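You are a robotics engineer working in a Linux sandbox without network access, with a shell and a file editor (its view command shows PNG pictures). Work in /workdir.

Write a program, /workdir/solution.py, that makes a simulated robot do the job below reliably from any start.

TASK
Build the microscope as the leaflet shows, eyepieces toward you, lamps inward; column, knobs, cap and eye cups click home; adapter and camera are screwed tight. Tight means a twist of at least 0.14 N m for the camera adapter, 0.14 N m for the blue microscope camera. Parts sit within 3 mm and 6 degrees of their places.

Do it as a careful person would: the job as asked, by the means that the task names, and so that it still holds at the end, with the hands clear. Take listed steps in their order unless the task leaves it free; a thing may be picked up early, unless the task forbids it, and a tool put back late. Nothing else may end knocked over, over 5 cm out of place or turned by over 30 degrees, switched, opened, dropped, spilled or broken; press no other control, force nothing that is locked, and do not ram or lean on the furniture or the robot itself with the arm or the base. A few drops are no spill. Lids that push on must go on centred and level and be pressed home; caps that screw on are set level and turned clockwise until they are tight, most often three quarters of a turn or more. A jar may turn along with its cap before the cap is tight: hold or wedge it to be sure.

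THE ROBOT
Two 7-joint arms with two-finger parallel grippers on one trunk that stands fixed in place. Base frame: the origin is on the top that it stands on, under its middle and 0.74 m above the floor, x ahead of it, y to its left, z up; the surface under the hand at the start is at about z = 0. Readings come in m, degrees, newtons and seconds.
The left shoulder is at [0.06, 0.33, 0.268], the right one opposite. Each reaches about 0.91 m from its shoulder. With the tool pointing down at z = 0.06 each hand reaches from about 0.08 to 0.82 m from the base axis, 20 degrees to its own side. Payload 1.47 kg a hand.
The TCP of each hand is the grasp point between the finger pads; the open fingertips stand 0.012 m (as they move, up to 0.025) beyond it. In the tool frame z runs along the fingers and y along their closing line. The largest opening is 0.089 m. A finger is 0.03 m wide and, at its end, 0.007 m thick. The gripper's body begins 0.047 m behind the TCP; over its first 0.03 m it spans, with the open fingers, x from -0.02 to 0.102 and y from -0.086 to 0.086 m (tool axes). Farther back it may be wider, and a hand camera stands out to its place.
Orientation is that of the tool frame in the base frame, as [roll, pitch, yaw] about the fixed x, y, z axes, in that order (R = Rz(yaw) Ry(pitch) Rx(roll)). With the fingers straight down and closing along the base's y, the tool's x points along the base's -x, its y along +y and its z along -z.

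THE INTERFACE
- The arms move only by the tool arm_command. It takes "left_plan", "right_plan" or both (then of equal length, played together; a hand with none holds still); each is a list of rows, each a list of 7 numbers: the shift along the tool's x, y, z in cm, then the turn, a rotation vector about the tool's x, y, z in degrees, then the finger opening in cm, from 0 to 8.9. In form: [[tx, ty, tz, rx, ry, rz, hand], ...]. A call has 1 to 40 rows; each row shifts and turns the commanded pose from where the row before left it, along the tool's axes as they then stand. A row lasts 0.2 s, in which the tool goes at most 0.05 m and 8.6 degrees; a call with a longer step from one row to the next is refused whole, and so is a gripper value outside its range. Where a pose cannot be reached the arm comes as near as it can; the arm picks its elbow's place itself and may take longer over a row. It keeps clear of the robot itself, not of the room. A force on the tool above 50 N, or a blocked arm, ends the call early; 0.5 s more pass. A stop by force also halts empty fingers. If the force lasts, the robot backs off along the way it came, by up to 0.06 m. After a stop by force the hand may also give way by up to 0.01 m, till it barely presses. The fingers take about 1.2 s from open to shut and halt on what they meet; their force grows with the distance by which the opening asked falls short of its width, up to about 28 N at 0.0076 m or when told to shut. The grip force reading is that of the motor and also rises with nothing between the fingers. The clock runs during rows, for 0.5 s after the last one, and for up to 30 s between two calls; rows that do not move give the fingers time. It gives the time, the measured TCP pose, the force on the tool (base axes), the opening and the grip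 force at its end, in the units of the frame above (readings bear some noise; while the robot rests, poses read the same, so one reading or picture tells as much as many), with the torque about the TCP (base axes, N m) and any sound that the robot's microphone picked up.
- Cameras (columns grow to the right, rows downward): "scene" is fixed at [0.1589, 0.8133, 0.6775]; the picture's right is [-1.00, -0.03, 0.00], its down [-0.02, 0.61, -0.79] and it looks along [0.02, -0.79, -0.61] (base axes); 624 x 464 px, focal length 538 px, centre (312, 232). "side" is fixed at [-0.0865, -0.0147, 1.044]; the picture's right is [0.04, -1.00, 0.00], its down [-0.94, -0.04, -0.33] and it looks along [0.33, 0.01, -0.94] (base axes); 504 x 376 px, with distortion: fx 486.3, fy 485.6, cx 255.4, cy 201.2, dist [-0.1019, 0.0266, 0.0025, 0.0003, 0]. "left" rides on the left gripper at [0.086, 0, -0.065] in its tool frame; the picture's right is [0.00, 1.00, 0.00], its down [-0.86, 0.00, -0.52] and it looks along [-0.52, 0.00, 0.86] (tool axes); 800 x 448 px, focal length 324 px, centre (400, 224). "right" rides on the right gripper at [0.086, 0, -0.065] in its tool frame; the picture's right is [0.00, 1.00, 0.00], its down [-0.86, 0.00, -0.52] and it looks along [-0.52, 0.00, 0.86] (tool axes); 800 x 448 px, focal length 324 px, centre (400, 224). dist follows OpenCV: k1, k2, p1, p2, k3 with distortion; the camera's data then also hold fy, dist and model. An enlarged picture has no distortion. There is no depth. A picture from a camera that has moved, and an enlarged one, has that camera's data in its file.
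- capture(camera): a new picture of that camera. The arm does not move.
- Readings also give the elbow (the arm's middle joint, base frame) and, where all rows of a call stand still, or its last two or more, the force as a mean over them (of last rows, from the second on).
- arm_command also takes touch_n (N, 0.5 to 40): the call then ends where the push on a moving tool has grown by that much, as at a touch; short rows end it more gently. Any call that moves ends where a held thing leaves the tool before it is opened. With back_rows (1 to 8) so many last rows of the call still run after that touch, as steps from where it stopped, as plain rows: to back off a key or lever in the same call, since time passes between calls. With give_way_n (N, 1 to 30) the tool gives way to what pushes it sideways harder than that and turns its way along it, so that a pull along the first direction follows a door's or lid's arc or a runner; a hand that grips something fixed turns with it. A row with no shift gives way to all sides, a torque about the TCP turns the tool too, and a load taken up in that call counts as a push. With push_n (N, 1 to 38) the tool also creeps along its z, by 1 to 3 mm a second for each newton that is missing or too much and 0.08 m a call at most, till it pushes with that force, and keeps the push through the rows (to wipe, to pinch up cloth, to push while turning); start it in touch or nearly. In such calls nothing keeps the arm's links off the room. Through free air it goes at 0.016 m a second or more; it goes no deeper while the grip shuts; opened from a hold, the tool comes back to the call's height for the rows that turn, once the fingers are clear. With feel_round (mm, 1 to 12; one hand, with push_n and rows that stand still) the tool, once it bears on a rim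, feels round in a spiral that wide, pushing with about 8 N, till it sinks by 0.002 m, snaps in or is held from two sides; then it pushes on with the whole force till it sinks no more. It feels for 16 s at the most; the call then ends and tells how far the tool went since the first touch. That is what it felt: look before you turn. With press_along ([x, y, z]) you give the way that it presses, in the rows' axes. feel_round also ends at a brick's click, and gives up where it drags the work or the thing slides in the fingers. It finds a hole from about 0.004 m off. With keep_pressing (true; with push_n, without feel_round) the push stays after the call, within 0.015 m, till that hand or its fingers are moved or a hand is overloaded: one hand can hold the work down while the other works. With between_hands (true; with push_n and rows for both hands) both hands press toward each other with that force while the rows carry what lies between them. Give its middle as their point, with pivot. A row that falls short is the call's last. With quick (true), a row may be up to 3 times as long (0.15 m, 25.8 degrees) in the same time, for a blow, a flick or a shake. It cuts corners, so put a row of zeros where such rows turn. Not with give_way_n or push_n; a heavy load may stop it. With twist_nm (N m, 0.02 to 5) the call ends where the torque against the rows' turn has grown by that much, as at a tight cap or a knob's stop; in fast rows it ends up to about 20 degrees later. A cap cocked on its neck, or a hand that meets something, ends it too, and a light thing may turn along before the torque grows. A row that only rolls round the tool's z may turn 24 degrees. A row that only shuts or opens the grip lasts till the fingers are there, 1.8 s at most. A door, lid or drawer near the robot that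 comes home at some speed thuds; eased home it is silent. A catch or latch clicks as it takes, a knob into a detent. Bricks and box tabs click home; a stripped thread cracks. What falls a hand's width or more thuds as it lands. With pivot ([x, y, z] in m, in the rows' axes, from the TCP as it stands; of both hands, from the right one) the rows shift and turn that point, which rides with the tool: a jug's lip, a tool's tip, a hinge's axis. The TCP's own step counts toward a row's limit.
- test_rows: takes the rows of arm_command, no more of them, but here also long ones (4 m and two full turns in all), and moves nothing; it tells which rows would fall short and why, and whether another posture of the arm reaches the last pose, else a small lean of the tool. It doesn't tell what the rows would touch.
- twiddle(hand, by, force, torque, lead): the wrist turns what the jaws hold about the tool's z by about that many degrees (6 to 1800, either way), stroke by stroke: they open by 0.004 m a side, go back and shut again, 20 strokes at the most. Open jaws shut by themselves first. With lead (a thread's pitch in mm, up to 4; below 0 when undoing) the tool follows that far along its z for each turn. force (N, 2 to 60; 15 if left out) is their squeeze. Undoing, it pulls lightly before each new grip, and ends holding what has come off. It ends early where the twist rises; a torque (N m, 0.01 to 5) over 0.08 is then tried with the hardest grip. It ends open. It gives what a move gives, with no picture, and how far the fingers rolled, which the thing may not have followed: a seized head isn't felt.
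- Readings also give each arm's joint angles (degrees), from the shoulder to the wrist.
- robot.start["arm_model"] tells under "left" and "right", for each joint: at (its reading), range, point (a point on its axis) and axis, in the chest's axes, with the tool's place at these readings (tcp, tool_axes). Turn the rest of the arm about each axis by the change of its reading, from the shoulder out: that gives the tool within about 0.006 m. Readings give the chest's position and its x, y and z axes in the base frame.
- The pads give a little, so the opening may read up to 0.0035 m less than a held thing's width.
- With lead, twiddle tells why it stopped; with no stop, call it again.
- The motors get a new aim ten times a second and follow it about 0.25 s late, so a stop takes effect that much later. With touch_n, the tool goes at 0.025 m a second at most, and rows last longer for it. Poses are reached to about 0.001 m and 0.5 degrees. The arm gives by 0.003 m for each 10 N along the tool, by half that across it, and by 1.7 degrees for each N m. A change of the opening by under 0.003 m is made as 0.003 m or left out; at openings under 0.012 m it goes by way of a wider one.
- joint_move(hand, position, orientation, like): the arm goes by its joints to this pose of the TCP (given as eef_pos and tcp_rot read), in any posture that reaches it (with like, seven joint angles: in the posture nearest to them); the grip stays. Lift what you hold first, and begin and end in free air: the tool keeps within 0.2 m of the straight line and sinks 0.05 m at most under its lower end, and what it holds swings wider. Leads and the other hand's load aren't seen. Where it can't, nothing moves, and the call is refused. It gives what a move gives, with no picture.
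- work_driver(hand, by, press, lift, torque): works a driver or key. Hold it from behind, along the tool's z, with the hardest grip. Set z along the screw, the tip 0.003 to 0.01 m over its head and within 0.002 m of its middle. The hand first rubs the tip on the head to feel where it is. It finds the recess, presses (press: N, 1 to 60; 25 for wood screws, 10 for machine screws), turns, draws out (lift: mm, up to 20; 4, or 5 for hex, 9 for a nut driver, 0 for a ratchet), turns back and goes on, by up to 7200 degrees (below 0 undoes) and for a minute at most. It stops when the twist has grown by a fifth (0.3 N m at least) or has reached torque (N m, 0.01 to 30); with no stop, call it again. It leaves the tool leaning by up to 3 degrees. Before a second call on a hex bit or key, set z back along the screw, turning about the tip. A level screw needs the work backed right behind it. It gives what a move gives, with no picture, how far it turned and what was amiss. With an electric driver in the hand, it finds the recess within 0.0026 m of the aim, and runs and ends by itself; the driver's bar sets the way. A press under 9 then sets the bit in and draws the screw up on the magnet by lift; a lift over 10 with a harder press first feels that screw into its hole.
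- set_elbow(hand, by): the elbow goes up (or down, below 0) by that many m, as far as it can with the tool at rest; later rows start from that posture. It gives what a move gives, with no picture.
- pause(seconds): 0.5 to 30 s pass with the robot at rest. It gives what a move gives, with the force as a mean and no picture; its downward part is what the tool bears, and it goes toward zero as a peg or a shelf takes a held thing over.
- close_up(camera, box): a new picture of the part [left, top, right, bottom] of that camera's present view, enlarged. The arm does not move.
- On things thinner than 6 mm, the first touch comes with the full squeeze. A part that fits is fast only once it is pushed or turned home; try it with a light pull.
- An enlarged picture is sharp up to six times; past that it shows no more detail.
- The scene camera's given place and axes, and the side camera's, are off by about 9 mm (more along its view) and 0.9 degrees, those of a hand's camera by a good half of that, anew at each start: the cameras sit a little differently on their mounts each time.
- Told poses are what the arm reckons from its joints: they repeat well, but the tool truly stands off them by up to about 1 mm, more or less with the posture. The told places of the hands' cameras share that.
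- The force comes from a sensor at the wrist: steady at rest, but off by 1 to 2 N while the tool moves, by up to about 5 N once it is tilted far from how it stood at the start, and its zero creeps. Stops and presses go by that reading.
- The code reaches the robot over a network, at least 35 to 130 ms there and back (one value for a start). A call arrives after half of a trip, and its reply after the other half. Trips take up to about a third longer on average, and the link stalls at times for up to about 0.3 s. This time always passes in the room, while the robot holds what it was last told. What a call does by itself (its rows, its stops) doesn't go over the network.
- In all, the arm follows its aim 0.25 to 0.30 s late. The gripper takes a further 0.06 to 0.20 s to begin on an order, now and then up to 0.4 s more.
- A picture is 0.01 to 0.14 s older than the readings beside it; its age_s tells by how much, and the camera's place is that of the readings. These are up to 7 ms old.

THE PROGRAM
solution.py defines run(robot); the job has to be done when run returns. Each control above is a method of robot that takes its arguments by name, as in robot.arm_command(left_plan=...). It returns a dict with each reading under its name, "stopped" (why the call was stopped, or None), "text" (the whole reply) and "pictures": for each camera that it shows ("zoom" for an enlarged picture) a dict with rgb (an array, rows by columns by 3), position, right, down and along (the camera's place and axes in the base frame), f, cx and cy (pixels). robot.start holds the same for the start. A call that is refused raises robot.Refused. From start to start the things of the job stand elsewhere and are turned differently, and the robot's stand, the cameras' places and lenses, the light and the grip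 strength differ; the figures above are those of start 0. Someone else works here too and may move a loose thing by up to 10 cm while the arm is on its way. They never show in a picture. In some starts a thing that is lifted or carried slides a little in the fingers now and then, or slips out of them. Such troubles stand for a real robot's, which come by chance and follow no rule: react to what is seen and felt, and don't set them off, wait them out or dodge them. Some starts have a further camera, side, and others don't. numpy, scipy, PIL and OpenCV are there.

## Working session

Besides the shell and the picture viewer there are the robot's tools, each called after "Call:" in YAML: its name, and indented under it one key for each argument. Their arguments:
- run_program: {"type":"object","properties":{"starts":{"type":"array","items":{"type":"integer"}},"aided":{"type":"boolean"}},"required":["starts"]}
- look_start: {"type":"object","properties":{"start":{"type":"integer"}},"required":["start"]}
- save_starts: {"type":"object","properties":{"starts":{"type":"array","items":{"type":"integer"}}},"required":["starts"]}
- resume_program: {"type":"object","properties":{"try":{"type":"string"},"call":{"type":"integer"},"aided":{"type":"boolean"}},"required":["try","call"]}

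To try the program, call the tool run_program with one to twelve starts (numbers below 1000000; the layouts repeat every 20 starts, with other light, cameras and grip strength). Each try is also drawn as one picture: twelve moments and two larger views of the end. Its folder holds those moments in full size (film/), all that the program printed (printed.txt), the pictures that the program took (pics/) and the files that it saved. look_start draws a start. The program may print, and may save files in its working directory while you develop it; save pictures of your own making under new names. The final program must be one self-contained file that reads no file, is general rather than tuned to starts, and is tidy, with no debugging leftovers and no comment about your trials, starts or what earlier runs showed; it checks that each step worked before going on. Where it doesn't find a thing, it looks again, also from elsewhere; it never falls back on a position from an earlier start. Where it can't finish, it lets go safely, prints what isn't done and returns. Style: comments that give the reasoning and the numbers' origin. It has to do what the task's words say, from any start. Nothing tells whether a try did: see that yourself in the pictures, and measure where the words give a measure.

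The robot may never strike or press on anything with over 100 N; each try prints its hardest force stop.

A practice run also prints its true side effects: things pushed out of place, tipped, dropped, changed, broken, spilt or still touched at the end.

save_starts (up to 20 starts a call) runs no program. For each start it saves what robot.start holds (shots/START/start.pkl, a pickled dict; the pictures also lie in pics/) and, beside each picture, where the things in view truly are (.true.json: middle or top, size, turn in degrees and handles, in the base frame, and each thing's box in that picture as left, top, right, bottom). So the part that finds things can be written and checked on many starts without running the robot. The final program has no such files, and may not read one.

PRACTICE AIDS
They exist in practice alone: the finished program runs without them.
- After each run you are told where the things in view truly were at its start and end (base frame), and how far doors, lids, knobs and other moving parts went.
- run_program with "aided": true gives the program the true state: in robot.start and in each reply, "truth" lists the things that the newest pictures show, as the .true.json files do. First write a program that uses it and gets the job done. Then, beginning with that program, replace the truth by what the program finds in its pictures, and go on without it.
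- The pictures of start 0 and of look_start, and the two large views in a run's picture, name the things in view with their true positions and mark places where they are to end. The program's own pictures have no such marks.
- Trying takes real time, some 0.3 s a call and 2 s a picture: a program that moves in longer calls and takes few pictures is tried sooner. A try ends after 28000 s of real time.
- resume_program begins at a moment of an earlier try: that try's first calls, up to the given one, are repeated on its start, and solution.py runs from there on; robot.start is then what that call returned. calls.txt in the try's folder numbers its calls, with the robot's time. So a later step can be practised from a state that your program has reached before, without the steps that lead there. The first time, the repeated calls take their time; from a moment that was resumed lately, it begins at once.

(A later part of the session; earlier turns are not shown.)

```bash
cd /workdir && wc -l src/*.py && ls runs | tail -20 && cat src/p8_job.py
```

```text
   70 src/p1_frames.py
  220 src/p2_shapes.py
  122 src/p3_kit.py
  248 src/p4_arm.py
  139 src/p5_vision.py
  125 src/p6_search.py
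  248 src/p7_bench.py
  570 src/p8_job.py
 1742 total
018_start2
018_start3
019_start0
019_start1
019_start2
019_start3
020_start0
021_start0
022_start0
023_start0
024_start0
025_start0
026_start0
027_start0
028_start0
029_start0
030_start1
030_start3
030_start4
030_start7


# ----------------------------------------------------------------------------------------
# The job.
# ----------------------------------------------------------------------------------------

RESTS, CLICKS, SCREWS, WAITS = range(4)   # how a part is made fast; a knob waits for its fellow


class Seat:
    """Where a part belongs: `at` in the frame of what it's `on`. It goes in by `depth`."""

    def __init__(self, name, kind, on, at, depth, finish=RESTS):
        self.name, self.kind, self.on, self.at, self.depth, self.finish = name, kind, on, at, depth, finish


SIDES = (("left", 1), ("right", -1))
# The loaded stand bears little more pull toward the robot before its column unclicks, so
# what goes into the tubes is aimed a little toward the column.
BACKWARD = 0.5
STEPS = [
    Seat("stage plate", PLATE, "base", shift(), 4),
    *[Seat(f"{side} clip", CLIP, "base", shift(38, 34 * y, 1) @ turn(z=35 * y), 9) for side, y in SIDES[::-1]],
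    Seat("column", COLUMN, "base", shift(113), 26, CLICKS),
    Seat("spacer", SPACER, "column", shift(z=26), 152),
    Seat("focus arm", ARM, "column", shift(z=68), 110),
    *[Seat(f"{side} knob", KNOB, "focus arm", shift(-30, 27.5 * y, 22) @ turn(z=90 * y), 9.5, WAITS) for side, y in SIDES],
    Seat("column cap", CAP, "column", shift(z=170), 8, CLICKS),
    *[Seat(f"{side} lamp", LAMP, "base", shift(-6, 68 * y) @ turn(z=90 * y), 18) for side, y in SIDES],
    Seat("objective", OBJECTIVE, "focus arm", shift(-113, 0, 2), 40),
    Seat("head", HEAD, "objective", shift(z=30), 22),
    Seat("camera adapter", ADAPTER, "head", PORT, 6, SCREWS),
    Seat("camera", CAMERA, "camera adapter", shift(z=26), 6, SCREWS),
    *[Seat(f"{side} eyepiece", EYEPIECE, "head", TUBES[side] @ shift(BACKWARD, 0, -21), 21) for side, _ in SIDES],
    *[Seat(f"{side} eye cup", CUP, f"{side} eyepiece", shift(BACKWARD, 0, 42), 7, CLICKS) for side, _ in SIDES],
]
SEATS = {seat.name: seat for seat in STEPS}

# Spots on the head's sides: pushed on a flank it swings with the focus arm, on a tube's cheek it turns.
FLANKS = {side: (0, 27.8 * y, 48) for side, y in SIDES}
CHEEKS = {side: apply(TUBES[side], (0, 15.4 * y, -7)) for side, y in SIDES}

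SPARE = 14     # the fingers open this much wider than what they take
TIGHT = 0.2    # N m: the task's 0.14, and three times the noise of the torque reading
TRIES = 7
UP = np.array([0.0, 0.0, 1.0])


class Job(Bench):
    def __init__(self, robot):
        super().__init__(robot)
        self.built = {"base": self.base}
        self.busy = self.hands[0]   # the hand that isn't parked
        self.barred = []            # hands and grasps that led nowhere in this step
        self.doubts = []            # what couldn't be made sure of
        self.unheard = 0            # clicks that were given up on

    def home(self, seat):
        """The pose of a seat, as its parent was last seen."""
        return self.built[seat.on].pose @ seat.at

    # --- Choosing a grasp ---

    def choose(self, parts, seat, grasps):
        """Which of these parts to take, with which hand and grasp, and how to turn it in its seat:
        the choice with most room at both ends, the easiest postures and the least change of hands."""
        kind, options, known = seat.kind, [], {}
        bulk = {width: (np.vstack([fingers(width + SPARE).skin(5), fingers(width).skin(5)]), palm(width + SPARE).skin(10))
                for width in {grasp.width for grasp in grasps}}

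        def once(work, label, tool, *more):
            key = label, *np.round(tool[:3].ravel(), 1)
            if key not in known:
                known[key] = work(tool, *more)
            return known[key]

        def crowding(tool, part, pose, width):
            tips, back = bulk[width]
            room = min(clearance(apply(shift(*(pose[:3, 2] * rise)) @ tool, np.vstack([tips, back])), self.bodies(part))
                       for rise in (0, 40))
            room = min(room, clearance(apply(tool, back), [(kind.model, pose)]), apply(tool, back)[:, 2].min() - TRAY)
            return max(0, (10 - room) / 3) ** 2 + 50 * (room < 0)

        def posture(tool, hand, approach):
            return hand.chain.posture([shift(*approach) @ tool, tool])

        for part, grasp, angle in itertools.product(parts, grasps, kind.turns()):
            pose = self.home(seat) @ turn(z=angle) @ shift(*kind.way)   # it may drop the last millimetre
            start, end = part.pose @ grasp.tool, pose @ grasp.tool
            cost = (once(crowding, "start", start, part, part.pose, grasp.width)
                    + once(crowding, "end", end, part, pose, grasp.width)
                    + (grasp.lean / 15) ** 2 + 0.3 * (wrap(heading(start) - heading(end)) / 180) ** 2)
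            options.append((cost, part, grasp, angle, start, end))

        best = (np.inf,)
        outward = self.home(seat)[:3, :3] @ (kind.way * (seat.depth + 20) + 70 * UP)
        hands = self.hands[1:] if seat.finish == SCREWS else self.hands   # the left one has to wedge
        for cost, part, grasp, angle, start, end in sorted(options, key=lambda option: option[0]):
            for hand in hands if cost < best[0] else ():
                first = once(posture, hand.name + " start", start, hand, 100 * part.pose[:3, 2])
                last = first and once(posture, hand.name + " end", end, hand, outward)
                if last:
                    across = max(0, -hand.chain.side * start[1, 3]) / 120   # the other arm may be in the way
                    total = (cost + first[0] + last[0] + across ** 2 + 0.5 * (hand is not self.busy)
                             + 10 * self.barred.count((hand, grasp)))
                    if seat.finish == SCREWS:   # the first stroke should be a long one
                        total += 8 * (1 - hand.chain.stroke(last[1][-1]) / 350) ** 2
                    if total < best[0]:
                        best = total, part, hand, grasp, angle
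        if best[0] >= 50:
            raise Failure("there's no room to take it or to set it in")
        return best[1:]

    # --- Taking a part ---

    def sees(self, part, shots):
        """Measures a part that the hand is coming to. Unless it stands flat it may lean a little."""
        tilt = 0.7 if part.kind.holder or part.seat else 0.05
        return self.measure(part, shots, shift(*part.pose[:3, 3]), (3, 3, 0.7, tilt, tilt, 4))

    def come_over(self, hand, part, grasp, opening):
        """Brings the hand over a part and looks at it. Gives the shot, if the part is still there."""
        self.park(self.other(hand))
        self.busy = hand
        hand.withdraw()
        hand.grip(opening)
        self.travel(hand, part.pose @ shift(z=70) @ grasp.tool, part.pose @ grasp.tool)
        hand.way_out = [hand.pose]
        shot = hand.look(apply(part.pose, part.kind.model.skin(10)))
        return shot if self.sees(part, [shot]) else None

    def take(self, seat):
        """Takes a part for this seat. It's looked at from above and again between the fingers,
        since someone may have moved it meanwhile."""
        parts = [thing for thing in self.things if thing.kind is seat.kind and thing.parent is None]
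        for part in parts:
            if part.pose is None:
                self.find_again(part)
        parts = [part for part in parts if part.seat is seat] or parts   # one that sits wrong is in the way
        part, hand, grasp, angle = self.choose(parts, seat, seat.kind.grasps)
        self.barred.append((hand, grasp))

        far = self.come_over(hand, part, grasp, grasp.width + SPARE)
        if far:
            stopped = hand.move(part.pose @ shift(z=55) @ grasp.tool, part.pose @ grasp.tool, stride=5, touch_n=6)
            near = hand.look(apply(part.pose, part.kind.model.skin(10)))
        if not (far and self.sees(part, [near]) and self.sees(part, [far, near])):
            self.barred.pop()
            part.lose(part.pose)
            raise Failure("it isn't where it was seen")
        if stopped:
            raise Failure("the hand met something on its way down")
        if norm((inv(hand.pose) @ part.pose @ grasp.tool)[:3, 3]) > 1.2:
            hand.reach(part.pose @ grasp.tool, stride=2)

        hand.grip(part.kind.squeezed)
        if not -5 < hand.width - grasp.width < 3:
            width = hand.width
            hand.grip(grasp.width + SPARE)
            part.lose(part.pose)
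            raise Failure(f"the fingers closed to {width:.0f} mm instead of {grasp.width:.0f}")
        # The pads centre it and square it, but leave it as it is along their faces.
        hand.hold = twist(untwist(inv(hand.pose) @ part.pose @ grasp.tool) * (1, 0, 1, 0, 1, 0)) @ inv(grasp.tool)
        if part.seat:
            way, length = part.pose[:3, :3] @ part.kind.way, seat.depth
        else:
            way, length, part.source = UP, part.kind.sunk, part.pose
        hand.part, part.pose, part.seat, part.turned, part.misses = part, None, None, angle, 0
        if hand.nudge(way, [4] * (int(length / 4) + 2), touch_n=25):
            self.let_go(hand)
            raise Failure("it doesn't come away")
        hand.way_out = []

    def check_hold(self, hand, shot):
        """Measures how the part lies between the pads, where it can only slide and swing."""
        model, pose = hand.part.kind.model, shot.tool @ hand.hold
        best, met = refine(model, pose, [shot], shot.tool, (0.4, 0.3, 0.4, 0.2, 0.5, 0.2), reaches=(2, 1, 0.5, 0.5))
        for swung, slid in itertools.product((0, 10, -10), (0, 4, 8, 12)):
            if met > 0.85:
                break
            guess = shift(z=-slid) @ shot.tool @ turn(y=swung) @ hand.hold
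            found, found_met = refine(model, guess, [shot], shot.tool, (2, 0.3, 3, 0.3, 6, 0.3))
            if found_met > met + 0.1:
                best, met = found, found_met
        hand.hold = inv(shot.tool) @ best

    def let_go(self, hand):
        """Opens the fingers and backs away from what they held."""
        part = hand.part
        part.pose = hand.pose @ hand.hold
        hand.part = None
        hand.grip(hand.width + SPARE - 2 + (3 if part.kind.squeezed else 0))
        hand.way_out = [shift(*(part.pose[:3, 2] * max(70, part.seat.depth if part.seat else 0))) @ hand.pose]
        hand.withdraw()

    # --- Setting it in ---

    def sees_parent(self, seat, shots):
        """Measures what the seat is on. The base lies flat, but the stand bends under its load."""
        parent = self.built[seat.on]
        mouth = self.home(seat) @ shift(*(seat.kind.way * seat.depth))
        spread = (3, 3, 0.7, 0.1, 0.1, 1) if parent is self.base else (2, 2, 1, 0.7, 0.7, 0.7)
        return self.measure(parent, shots, shift(*mouth[:3, 3]), spread)

    def put(self, hand, seat):
        """Carries the part to its seat, sets it in, makes it fast and lets go of it."""
        part, kind = hand.part, seat.kind

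        def tool(out, up=0):
            return self.home(seat) @ turn(z=part.turned) @ shift(*(kind.way * out + up * UP)) @ inv(hand.hold)

        def about_mouth():
            return apply(self.home(seat), kind.way * seat.depth + 40 * np.array([*np.eye(3), *-np.eye(3)]))

        if seat.finish == SCREWS:
            self.wedge(self.other(hand), CHEEKS["left"])
        else:
            self.park(self.other(hand))
        # The steep view from far tells where the seat is, and the slanted one from near how high.
        above = tool(seat.depth + 20, 70)
        self.travel(hand, self.viewpoint(hand, self.built[seat.on], above, about_mouth().mean(0)), above, tool(0))
        shots = [hand.look(about_mouth())]
        if not self.sees_parent(seat, shots):
            self.find_stand()
            raise Failure(f"the {seat.on} isn't where it was")
        hand.reach(tool(seat.depth + 20, 65))
        hand.way_out = [hand.pose]
        hand.reach(tool(seat.depth + 20, 40), tool(seat.depth + 18), stride=5, touch_n=6)
        shots.append(hand.look([*about_mouth(), *apply(hand.pose @ hand.hold, kind.model.skin(10))]))
        self.sees_parent(seat, shots)
        self.check_hold(hand, shots[-1])
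        hand.reach(tool(seat.depth + 11), stride=3, touch_n=5)
        hand.way_out.insert(0, hand.pose)
        if kind.squeezed:   # rubber settles between the pads, so it's measured once more
            self.check_hold(hand, hand.look(apply(hand.pose @ hand.hold, kind.model.skin(10))))
        way = self.home(seat)[:3, :3] @ kind.way
        hand.creep(tool(seat.depth + 2), way)

        if seat.finish == SCREWS:
            self.screw(hand, way)
        else:
            self.slide_in(hand, self.home(seat), way, seat.depth, kind.slack)
        if seat.finish == CLICKS and not kind.squeezed:   # a soft part would slide up between the pads
            self.push(hand, -way, kind.clicks_at, 1)

        part.seat = seat
        self.let_go(hand)
        # A part that is the same again after a turn is noted as if it stood like its seat.
        turned = heading(inv(self.home(seat)) @ part.pose)
        part.pose = part.pose @ turn(z=(wrap(turned, kind.repeat) if kind.repeat else 0) - turned)
        if seat.finish == SCREWS:   # the fingers took it anew at each stroke
            part.pose[:3, 3] = self.home(seat)[:3, 3]
        part.parent, self.built[seat.name] = self.built[seat.on], part
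        self.other(hand).withdraw()

    def slide_in(self, hand, home, way, depth, slack):
        """Lowers the part till it bears. Where that is on the mouth's rim, it's tried a little to
        each side, and then the robot feels round, which rocks the stand more. The arm follows a
        quarter of a second late, so it creeps wherever a touch is to be expected."""
        def short():
            return ((hand.pose @ hand.hold)[:3, 3] - home[:3, 3]) @ way

        def lower(touch):
            out, rows = short(), []
            while out > -6:
                rows.append(4 if 9 < out < depth - 4 else 1)
                out -= rows[-1]
            hand.nudge(-way, rows, touch_n=touch)

        gentle, start = hand.part.kind.gentle, hand.pose
        lower(gentle)
        for angle in (0, 180, 60, 240, 120, 300):
            if short() < max(slack, depth - 4):
                break
            aside = turn(*(way * angle))[:3, :3] @ np.cross(way, home[:3, 1])
            hand.nudge(way, [2] * 2)
            hand.creep(shift(*(1.3 * aside - 0.5 * way)) @ start, way, 2)
            lower(gentle)
        for touch in (gentle + 1, gentle + 3):
            if short() > max(slack, depth - 4):
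                hand.rest(push_n=gentle, feel_round=4, press_along=(hand.pose[:3, :3].T @ -way).tolist())
            if short() > slack:
                lower(touch)
        if short() > slack:
            raise Failure(f"it sticks {short():.0f} mm short of home")

    def put_back(self, hand):
        """Sets the part down where it was taken."""
        part = hand.part
        tool = part.source @ inv(hand.hold)
        self.travel(hand, shift(z=part.kind.sunk + 40) @ tool, tool)
        hand.way_out = [hand.pose]
        hand.reach(shift(z=part.kind.sunk + 4) @ tool, stride=4, touch_n=6)
        self.slide_in(hand, part.source, UP, part.kind.sunk, 3)
        self.let_go(hand)

    # --- Making it fast ---

    def unclicked(self):
        """How many of the joints that click have not been heard to, or have been heard to come undone."""
        finishes = [SEATS[name].finish for name in self.built if name in SEATS]
        due = finishes.count(CLICKS) + 2 * (finishes.count(WAITS) == 2)
        return due - self.link.sounds.count("snap") + self.link.sounds.count("pop") - self.unheard

    def push(self, hand, way, forces, coming=0):
        """Presses harder and harder till all is heard to be clicked, with so many clicks coming
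        besides. After each stop the hand eases off by itself."""
        for force in forces:
            if self.unclicked() + coming <= 0:
                return
            hand.nudge(way, [1] * int(4 + 0.7 * force), touch_n=force)   # arm and stand give 0.6 mm a newton

    def press(self, seat):
        """Presses a part that sits in its seat home, with the fingertips."""
        part, hand, grasp, _ = self.choose([self.built[seat.name]], seat, seat.kind.presses)
        self.come_over(hand, part, grasp, grasp.width)
        hand.reach(part.pose @ shift(z=10) @ grasp.tool, stride=5, touch_n=6)
        hand.move(part.pose @ shift(z=-4) @ grasp.tool, stride=1, touch_n=3)
        self.push(hand, -part.pose[:3, 2], [force + 4 for force in seat.kind.clicks_at])
        hand.withdraw()

    def press_knobs(self):
        """Presses both knobs home at once. Pressed from one side, the base would slide away, so
        each hand's shut fingers lean on one knob's face and the two pushes are kept alike."""
        knobs = [self.built[f"{hand.name} knob"] for hand in self.hands]
        ways = [-knob.pose[:3, 0] for knob in knobs]

        def tool(knob, out, up=0):
            return (knob.pose @ shift(17.5 + out, 0, up) @ facing_down() @ turn(y=-30)
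                    @ shift(PAD, 0, -fingertip(0)))

        def advance(*steps):
            self.link.call("arm_command", **{
                f"{hand.name}_plan": hand.rows([np.r_[hand.pose[:3, :3].T @ way * length, 0, 0, 0] for length in lengths])
                for hand, way, lengths in zip(self.hands, ways, steps)})

        for hand, knob in sorted(zip(self.hands, knobs), key=lambda pair: pair[0] is not self.busy):
            hand.grip(0)
            self.travel(hand, tool(knob, 50, 40), tool(knob, 0))
            hand.way_out = [tool(knob, 35)]
        for hand, knob, way in zip(self.hands, knobs, ways):
            hand.reach(tool(knob, 8))
            hand.nudge(way, [1] * 14, touch_n=2)
        for _ in range(30):
            pushes = np.array([-hand.force @ way for hand, way in zip(self.hands, ways)])
            if self.unclicked() <= 0 or pushes.max() > 32:
                break
            advance(*[(step, 0, 0) for step in 0.8 + np.clip(0.15 * (pushes[::-1] - pushes), -0.8, 0.8)])
        advance(*[[-2] * 10] * 2)
        for hand in self.hands:
            hand.withdraw()

    def secure(self, seat):
        """Presses what may not be clicked till all is: this step's part, then the column, then the knobs."""
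        top = SEATS["column cap" if "column cap" in self.built else "column"]
        suspects = [seat] if seat.finish in (CLICKS, WAITS) else []
        suspects += [top, SEATS["right knob"]]
        for suspect in suspects:
            if self.unclicked() > 0 and suspect.name in self.built:
                self.press_knobs() if suspect.finish == WAITS else self.press(suspect)
        if self.unclicked() > 0:
            self.doubts.append(f"a click is missing since the {seat.name}")
        self.unheard += self.unclicked()

    def astray(self):
        """How far the head is turned anticlockwise, and how far it stands to the left of the stage.
        It sits loose in the objective, and the focus arm has a degree of play on the column."""
        error = inv(self.base.pose) @ self.built["head"].pose
        return heading(error), error[1, 3]

    def wedge(self, hand, spot):
        """Stands shut fingers against a spot on the head's side, where that belongs. This pushes the
        head straight, or keeps it from turning along with a screw. The hand lies nearly level,
        under the circle that the other one's camera sweeps."""
        head, side = self.built["head"], hand.chain.side

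        def tool(back):
            turned, aside = self.astray()
            straight = head.pose @ shift(0, -aside) @ turn(z=-turned)
            pose = straight @ shift(*spot) @ facing_down(75 * side) @ turn(y=-78) @ shift(PAD, 0, -fingertip(0))
            if back > 0:
                back += max(0, side * apply(inv(straight) @ head.pose, spot)[1] - abs(spot[1]))
            return pose @ shift(z=clearance(apply(pose, fingers(0).skin(2)), [(HEAD.model, straight)]) - back)

        hand.withdraw()
        hand.grip(0)
        self.travel(hand, tool(50), tool(0))
        hand.way_out = [hand.pose]
        self.sees_head(hand)
        hand.reach(tool(10), stride=5, touch_n=3)
        hand.move(tool(-0.6), stride=1, touch_n=5)   # arm and stand give about that much

    def sees_head(self, hand):
        head = self.built["head"]
        self.measure(head, [hand.look(apply(head.pose, HEAD.model.skin(10)))], head.pose, (1.5, 1.5, 1.5, 0.5, 0.5, 3))

    def screw(self, hand, way):
        """Sets the part on its thread and turns it, stroke by stroke, till it's tight. The least
        offset from the thread's axis would rock the stand, so the part finds the thread by itself,
        between loosened fingers, and the wrist gives way while it turns."""
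        def roll(step, count, **options):
            return hand.send([(0, 0, 0, 0, 0, step)] * int(count), **options)

        def take_hold():
            hand.grip(0)
            if hand.width < width - 5:
                hand.slipped = True
                raise Failure("it's gone from its thread")

        width = hand.width
        hand.grip(width + 4)
        hand.nudge(-way, [1] * 4)
        idle, height = hand.reading("moment") @ way, hand.pose[2, 3]
        take_hold()
        turned, caught = 0, False
        for _ in range(12):
            if hand.chain.stroke(hand.joints) < 70:
                if not caught and not hand.nudge(way, [0.5] * 12, touch_n=2):
                    raise Failure("it doesn't catch its thread")
                caught = True
                back, pose = 90 * int((hand.chain.stroke(-hand.joints) - 10) / 90), hand.pose
                hand.grip(1.3 * width + 8)   # clear of a square's corners
                roll(-22.5, back / 22.5)
                hand.reach(shift(z=height - turned / 360 - pose[2, 3]) @ pose @ turn(z=-back))   # 1 mm a turn
                take_hold()
            ahead = hand.chain.stroke(hand.joints)
            # Running down takes about 0.04 N m; then the twist rises by 0.015 N m a degree.
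            stopped = roll(4, (ahead - 40) / 4, push_n=1.5, give_way_n=1.5, twist_nm=0.08)
            turned += ahead - hand.chain.stroke(hand.joints)
            for _ in range(12 if stopped else 0):
                roll(1, 2)
                if hand.reading("moment") @ way - idle > TIGHT:
                    if turned > 250:
                        return
                    roll(-6, turned / 6 + 5)
                    raise Failure("it jams at the start of its thread")
        self.doubts.append(f"the {hand.part.kind.name} doesn't get tight")

    # --- Checking, and trying again ---

    def misfit(self, seat, shots):
        """What these shots show to be wrong with a part in its seat. The limits are the task's
        3 mm and 6 degrees, less what a measurement may be off."""
        part = self.built[seat.name]
        pose = part.pose
        self.sees_parent(seat, shots)
        part.pose = pose
        if not self.measure(part, shots, pose, (1, 1, 1, 0.7, 0.7, 3)):
            return "isn't to be seen in its place"
        error = inv(self.home(seat)) @ part.pose
        off = norm(apply(error, seat.kind.model.middle) - seat.kind.model.middle)
        if seat.kind in (CLIP, LAMP) and abs(heading(error)) > 3.5:
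            return f"is turned by {heading(error):.0f} degrees"
        if off > 2.6 and seat.finish != SCREWS or off > 4 or lean(error) > 4:
            return f"sits {off:.1f} mm and {lean(error):.0f} degrees off"
        return None

    def confirm(self, hand, seat):
        """Looks at the part now that the fingers are off it, and from the side too if it seems wrong."""
        part, shots = self.built[seat.name], []
        around = apply(part.pose, part.kind.model.middle + (part.kind.model.radius + 12) * np.array([*np.eye(3), *-np.eye(3)]))
        start = hand.pose
        for aside in (0, 50, -50):
            pose = start @ shift(0, aside, -abs(aside) / 2)
            if aside:
                if not hand.chain.posture([start, pose]) or clearance(apply(pose, self.bulk(hand)), self.bodies()) < 15:
                    continue
                hand.reach(pose)
            shots.append(hand.look(around))
            wrong = self.misfit(seat, shots)
            if not wrong or aside:
                return wrong
        return wrong

    def straighten_head(self):
        """Screwing, and pushing into the tubes, may have turned the head or swung it aside."""
        for _ in range(4):
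            self.sees_head(self.busy)
            turned, aside = self.astray()
            if abs(aside) > 1.5:
                hand = self.hands[int(aside < 0)]
                spot = FLANKS[hand.name]
            elif abs(turned) > 2:
                hand = self.hands[int(turned > 0)]
                spot = CHEEKS[hand.name]
            else:
                return
            self.park(self.other(hand))
            self.busy = hand
            self.wedge(hand, spot)
            hand.withdraw()

    def find_stand(self):
        """Finds the base again, and with it all that is built on it."""
        self.fixtures.append(UNSEEN)
        try:
            shots = self.sweep(spots_round(self.base.pose))
        finally:
            self.fixtures.pop()
        if not self.measure(self.base, shots, self.base.pose, (3, 3, 0.5, 0.01, 0.01, 2)):
            for pose in Overview(shots).find(BASE, [shift(z=BASE.stand)], []):
                self.place(self.base, pose)

    def recover(self):
        """Brings both hands into free air. A part that has missed its seat twice is put back,
        to be taken in another way."""
        for hand in (self.busy, self.other(self.busy)):
            part = hand.part
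            if part and (hand.slipped or hand.width < 3):
                part.lose(hand.pose)
                hand.part, hand.slipped = None, False
            try:
                hand.withdraw()
                if hand.part:
                    part.misses += 1
                    if part.misses >= 2:
                        self.put_back(hand)
            except Failure as failure:
                print(f"While backing out: {failure}.")

    def do(self, seat):
        """One step of the leaflet, tried again where it goes wrong."""
        self.barred.clear()
        retaken = 0
        for _ in range(TRIES):
            try:
                if seat.name not in self.built:
                    if not self.busy.part:
                        self.take(seat)
                    self.put(self.busy, seat)
                    wrong = self.confirm(self.busy, seat)
                    if wrong and seat.finish == RESTS and retaken < 2:
                        retaken += 1
                        self.built.pop(seat.name).parent = None
                        raise Failure(f"it {wrong}")
                    if wrong:
                        self.doubts.append(f"the {seat.name} {wrong}")
                self.secure(seat)
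                if "head" in self.built:
                    self.straighten_head()
                return
            except Failure as failure:
                print(f"The {seat.name}: {failure}.")
                self.recover()
        raise Failure(f"the {seat.name} couldn't be fitted in {TRIES} tries")

    def clear_hands(self):
        """Puts down what is still held, and takes both hands away."""
        for hand in (self.busy, self.other(self.busy)):
            try:
                if hand.part:
                    self.put_back(hand)
                self.park(hand)
            except Failure as failure:
                print(f"The {hand.name} hand stays where it is: {failure}.")


def run(robot):
    job = Job(robot)
    try:
        job.survey()
        for seat in STEPS:
            job.do(seat)
    except Failure as failure:
        print(f"Stopping: {failure}.")
    job.clear_hands()
    undone = [seat.name for seat in STEPS if seat.name not in job.built]
    print(f"Not done: {', '.join(undone)}." if undone else "All parts are fitted.")
    for doubt in job.doubts:
        print(f"Not sure: {doubt}.")
```

```bash
cd /workdir && cat src/p4_arm.py
```

```text
# ----------------------------------------------------------------------------------------
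# The arms.
# ----------------------------------------------------------------------------------------

MAST = shift(-10, 0, 100) @ turn(y=-12)   # it rises from a post between the arms


class Kinematics:
    """One arm's chain, from the robot's own arm model. It serves to choose postures: left to
    itself the arm lets its elbow drift outward, and nothing keeps that off the walls."""

    def __init__(self, model, chest):
        self.zero = np.array(model["at"], float)
        self.range = np.array(model["range"], float)
        self.points = apply(chest, 1000 * np.array(model["point"]))
        axes = np.array(model["axis"], float) @ chest[:3, :3].T
        self.axes = axes / norm(axes)[:, None]
        tool = shift(*(1000 * np.array(model["tcp"])))
        tool[:3, :3] = Rotation.from_matrix(np.array(model["tool_axes"]).T).as_matrix()
        self.tool = chest @ tool
        self.shoulder = self.points[0]
        self.side = np.sign(self.shoulder[1])
        self.neighbour = np.full((1, 3), np.inf)   # the other arm's bones, as it is parked

    def forward(self, joints):
        """The tool's pose, and a point and the direction of each joint's axis."""
        pose, points, axes = np.eye(4), [], []
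        for point, axis, angle in zip(self.points, self.axes, joints - self.zero):
            points.append(apply(pose, point))
            axes.append(pose[:3, :3] @ axis)
            step = turn(*(axis * angle))
            step[:3, 3] = point - step[:3, :3] @ point
            pose = pose @ step
        return pose @ self.tool, np.array(points), np.array(axes)

    def solve(self, goal, seed):
        """Joint angles for this pose, with the upper arm's roll kept as in seed; or None."""
        joints, free = np.array(seed, float), [0, 1, 3, 4, 5, 6]
        for _ in range(40):
            pose, points, axes = self.forward(joints)
            # A radian counts like 200 mm, about the hand's length.
            error = np.r_[goal[:3, 3] - pose[:3, 3], 200 * np.radians(untwist(goal @ inv(pose))[3:])]
            if norm(error) < 0.2:
                joints = np.where(self.range[:, 0] < -170, wrap(joints), joints)
                inside = (joints > self.range[:, 0] + 1) & (joints < self.range[:, 1] - 1)
                return joints if inside.all() else None
            rates = np.vstack([np.cross(axes, pose[:3, 3] - points).T, 200 * axes.T])[:, free]
            step = np.degrees(np.linalg.solve(rates.T @ rates + 25 * np.eye(6), rates.T @ error))
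            joints[free] += step * min(1, 25 / np.abs(step).max())
        return None

    def bones(self, joints):
        """Points along the middle of the arm, from its foot to the hand's palm."""
        pose, points, _ = self.forward(joints)
        corners = [self.shoulder * (1, 1, 0), *points[[1, 3, 5, 6]], apply(pose, (0, 0, -60))]
        return np.vstack([np.linspace(a, b, 8) for a, b in zip(corners, corners[1:])])

    def stroke(self, joints):
        """How far the last joint can still turn the tool clockwise."""
        return self.range[6, 1] - joints[6] * np.sign(self.axes[6] @ self.tool[:3, 2])

    def overreach(self, joints):
        """How far the arm goes beyond the room that it has: toward the mast between the arms, or
        toward the wall close by on the right. The forearm sticks out 100 mm along the elbow's axis."""
        _, points, axes = self.forward(joints)
        to_mast = 125 - norm(apply(inv(MAST), self.bones(joints))[:, :2]).min()
        to_wall = self.shoulder[1] - points[3, 1] + 100 * (abs(axes[3, 1]) - 1)
        return max(to_mast, to_wall if self.side < 0 else to_mast)

    def strain(self, joints):
        """How ill a posture suits: joints near their ends, or links (some 130 mm thick) near
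        the other arm or the room."""
        room = np.minimum(joints - self.range[:, 0], self.range[:, 1] - joints)
        too_near = [220 - norm(self.bones(joints)[:, None] - self.neighbour).min(),
                    200 - norm(self.forward(joints)[1][3, :2]), 3 * (self.overreach(joints) + 5)]
        return (4 * np.sum(np.clip(1 - room / 25, 0, None) ** 2) + np.sum((np.clip(too_near, 0, None) / 15) ** 2)
                + (joints[2] / 60) ** 2)

    def posture(self, goals):
        """The best posture that reaches all of these poses one after the other:
        (its strain, the joint angles at each), or None."""
        reach = goals[0][:2, 3] - self.shoulder[:2]
        bearing = np.degrees(np.arctan2(reach[1], reach[0])) * self.axes[0, 2]
        best = None
        for roll in (0, -20, 20, -40, 40):
            joints = np.array([bearing - roll, -10, roll, 130, 0, 55, 0.0])
            pose, _, axes = self.forward(joints)
            joints[6] = wrap(heading(goals[0]) - heading(pose)) * np.sign(axes[6, 2])
            found = []
            for goal in goals:
                joints = self.solve(goal, joints)
                if joints is None or joints[5] < 5:   # the wrist stays bent the usual way
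                    break
                found.append(joints)
            else:
                if np.abs(np.diff(found + found[-1:], axis=0)).max() < 90:
                    strain = max(self.strain(joints) for joints in found)
                    if best is None or strain < best[0]:
                        best = strain, found
        return best


class Link:
    """The robot, its latest readings, and all that it has heard."""

    def __init__(self, robot):
        self.robot, self.readings, self.sounds = robot, dict(robot.start), []

    def call(self, control, **arguments):
        try:
            reply = getattr(self.robot, control)(**arguments)
        except self.robot.Refused as refusal:
            raise Failure(f"{control} was refused: {refusal}") from None
        self.readings.update(reply)
        self.sounds += re.findall("snap|pop|thud", str(reply.get("heard")))
        return reply


class Hand:
    def __init__(self, link, name):
        self.link, self.name = link, name
        chest = shift(*(1000 * np.array(link.readings["chest position"])))
        chest[:3, :3] = np.array(link.readings["chest axes"]).T
        self.chain = Kinematics(link.readings["arm_model"][name], chest)
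        picture = link.readings["pictures"][name]
        self.focal, self.half = picture["f"], np.array([picture["cx"], picture["cy"]])
        self.opening = WIDE_OPEN     # what the fingers were last told
        self.mount = MOUNT           # its camera in the tool frame, till that is measured
        self.offsets = [np.zeros(3)]   # by how much its readings stood off its camera's
        self.part, self.hold = None, None   # what it holds, and that part's pose in the tool frame
        self.slipped = False
        self.way_out = []            # the poses that lead back out of a narrow place

    def reading(self, key):
        return np.array(self.link.readings[f"{self.name}_{key}"], float)

    @property
    def pose(self):
        pose = shift(*(1000 * self.reading("eef_pos") - np.median(self.offsets[-9:], axis=0)))
        pose[:3, :3] = Rotation.from_euler("xyz", self.reading("tcp_rot"), degrees=True).as_matrix()
        return pose

    @property
    def width(self):
        return 1000 * float(self.reading("gripper_width"))

    @property
    def joints(self):
        return self.reading("joint angles")

    @property
    def force(self):
        return self.reading("contact_force")

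    def rows(self, steps):
        return [[*map(float, np.r_[step[:3] / 10, step[3:]]), self.opening / 10] for step in np.array(steps, float)]

    def outcome(self, reply):
        """Why a move was stopped, if it was."""
        stopped = reply["stopped"]
        if self.part and stopped and "left the tool" in stopped:
            self.slipped = True
            raise Failure("it slipped out of the fingers")
        return stopped

    def send(self, steps, **options):
        """Plays steps (six numbers each, in the tool's axes). Gives why they were stopped, if they were."""
        rows = self.rows(steps)
        for first in range(0, len(rows), 40):
            stopped = self.outcome(self.link.call("arm_command", **{f"{self.name}_plan": rows[first:first + 40]}, **options))
            if stopped:
                return stopped
        return None

    def nudge(self, way, lengths, **options):
        """Goes along a way given in the base frame, by rows of these lengths."""
        along = self.pose[:3, :3].T @ way
        return self.send([np.r_[along * length, 0, 0, 0] for length in [*lengths, 0, 0]], **options)

    def rest(self, rows=3, **options):
        return self.send(np.zeros((rows, 6)), **options)

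    def move(self, *goals, stride=30.0, **options):
        """Goes along straight lines through these poses. The steps count from the measured
        pose, so the arm's steady lag behind its aim drops out."""
        steps, pose = [], self.pose
        for goal in goals:
            way = untwist(inv(pose) @ goal)
            count = int(max(norm(way[:3]) / stride, norm(way[3:5]) / 6, norm(way[3:]) / 8)) + 1
            along = [pose @ twist(way * i / count) for i in range(count + 1)]
            steps += [untwist(inv(a) @ b) for a, b in zip(along, along[1:])]
            pose = goal
        return self.send(steps + [np.zeros(6)] * 2, **options)

    def reach(self, *goals, **options):
        """A move through free air that has to arrive."""
        stopped = self.move(*goals, **options)
        miss = untwist(inv(goals[-1]) @ self.pose)
        if stopped or norm(miss[:3]) > 8 or norm(miss[3:]) > 4:
            raise Failure(f"the {self.name} hand fell {norm(miss[:3]):.0f} mm short")

    def creep(self, goal, way, calls=5):
        """Comes along a way to a pose close by. The joints stick a little, so a move ends up to
        1 mm off; each of these calls takes up most of what the last one has missed."""
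        for left in range(calls, 0, -1):
            miss = goal[:3, 3] - self.pose[:3, 3]
            ahead = miss @ way * way
            if self.nudge(ahead / left + 0.7 * (miss - ahead), [0.5, 0.5], touch_n=4):
                return

    def withdraw(self):
        """Goes back out into free air; warily while it holds something, which may have stuck."""
        while self.way_out:
            self.reach(self.way_out[0], **({"stride": 4, "touch_n": 15} if self.part else {}))
            del self.way_out[0]

    def swing(self, goal, joints):
        """Goes to a pose by the joints. Gives False if the robot refuses that."""
        angles = Rotation.from_matrix(goal[:3, :3]).as_euler("xyz", degrees=True)
        try:
            reply = self.link.call("joint_move", hand=self.name, position=(goal[:3, 3] / 1000).tolist(),
                                   orientation=angles.tolist(), like=joints.tolist())
        except Failure:
            return False
        if self.outcome(reply):
            raise Failure(f"the {self.name} arm was stopped on its way ({reply['stopped']})")
        return True

    def grip(self, opening):
        self.opening = float(np.clip(opening, 0, WIDE_OPEN))
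        return self.rest(1)

    def look(self, points=None):
        """A picture; where points are given, one enlarged to the part that holds them."""
        if points is None:
            picture = self.link.call("capture", camera=self.name)["pictures"][self.name]
        else:
            seen = apply(inv(self.pose @ self.mount), points)
            pixels = np.clip(seen[:, :2] / np.maximum(seen[:, 2:], 1) * self.focal, -self.half, self.half)
            low, high = pixels.min(0), pixels.max(0)
            half = self.half * np.clip(((high - low) / self.half).max() / 2 + 0.05, 1 / 6, 1)   # sharp up to 6 times
            middle = self.half + np.clip((low + high) / 2, half - self.half, self.half - half)
            box = [int(round(side)) for side in (*(middle - half), *(middle + half))]
            picture = self.link.call("close_up", camera=self.name, box=box)["pictures"]["zoom"]
        shot = Shot(picture, self)
        self.offsets.append(1000 * self.reading("eef_pos") - shot.tool[:3, 3])
        return shot
```

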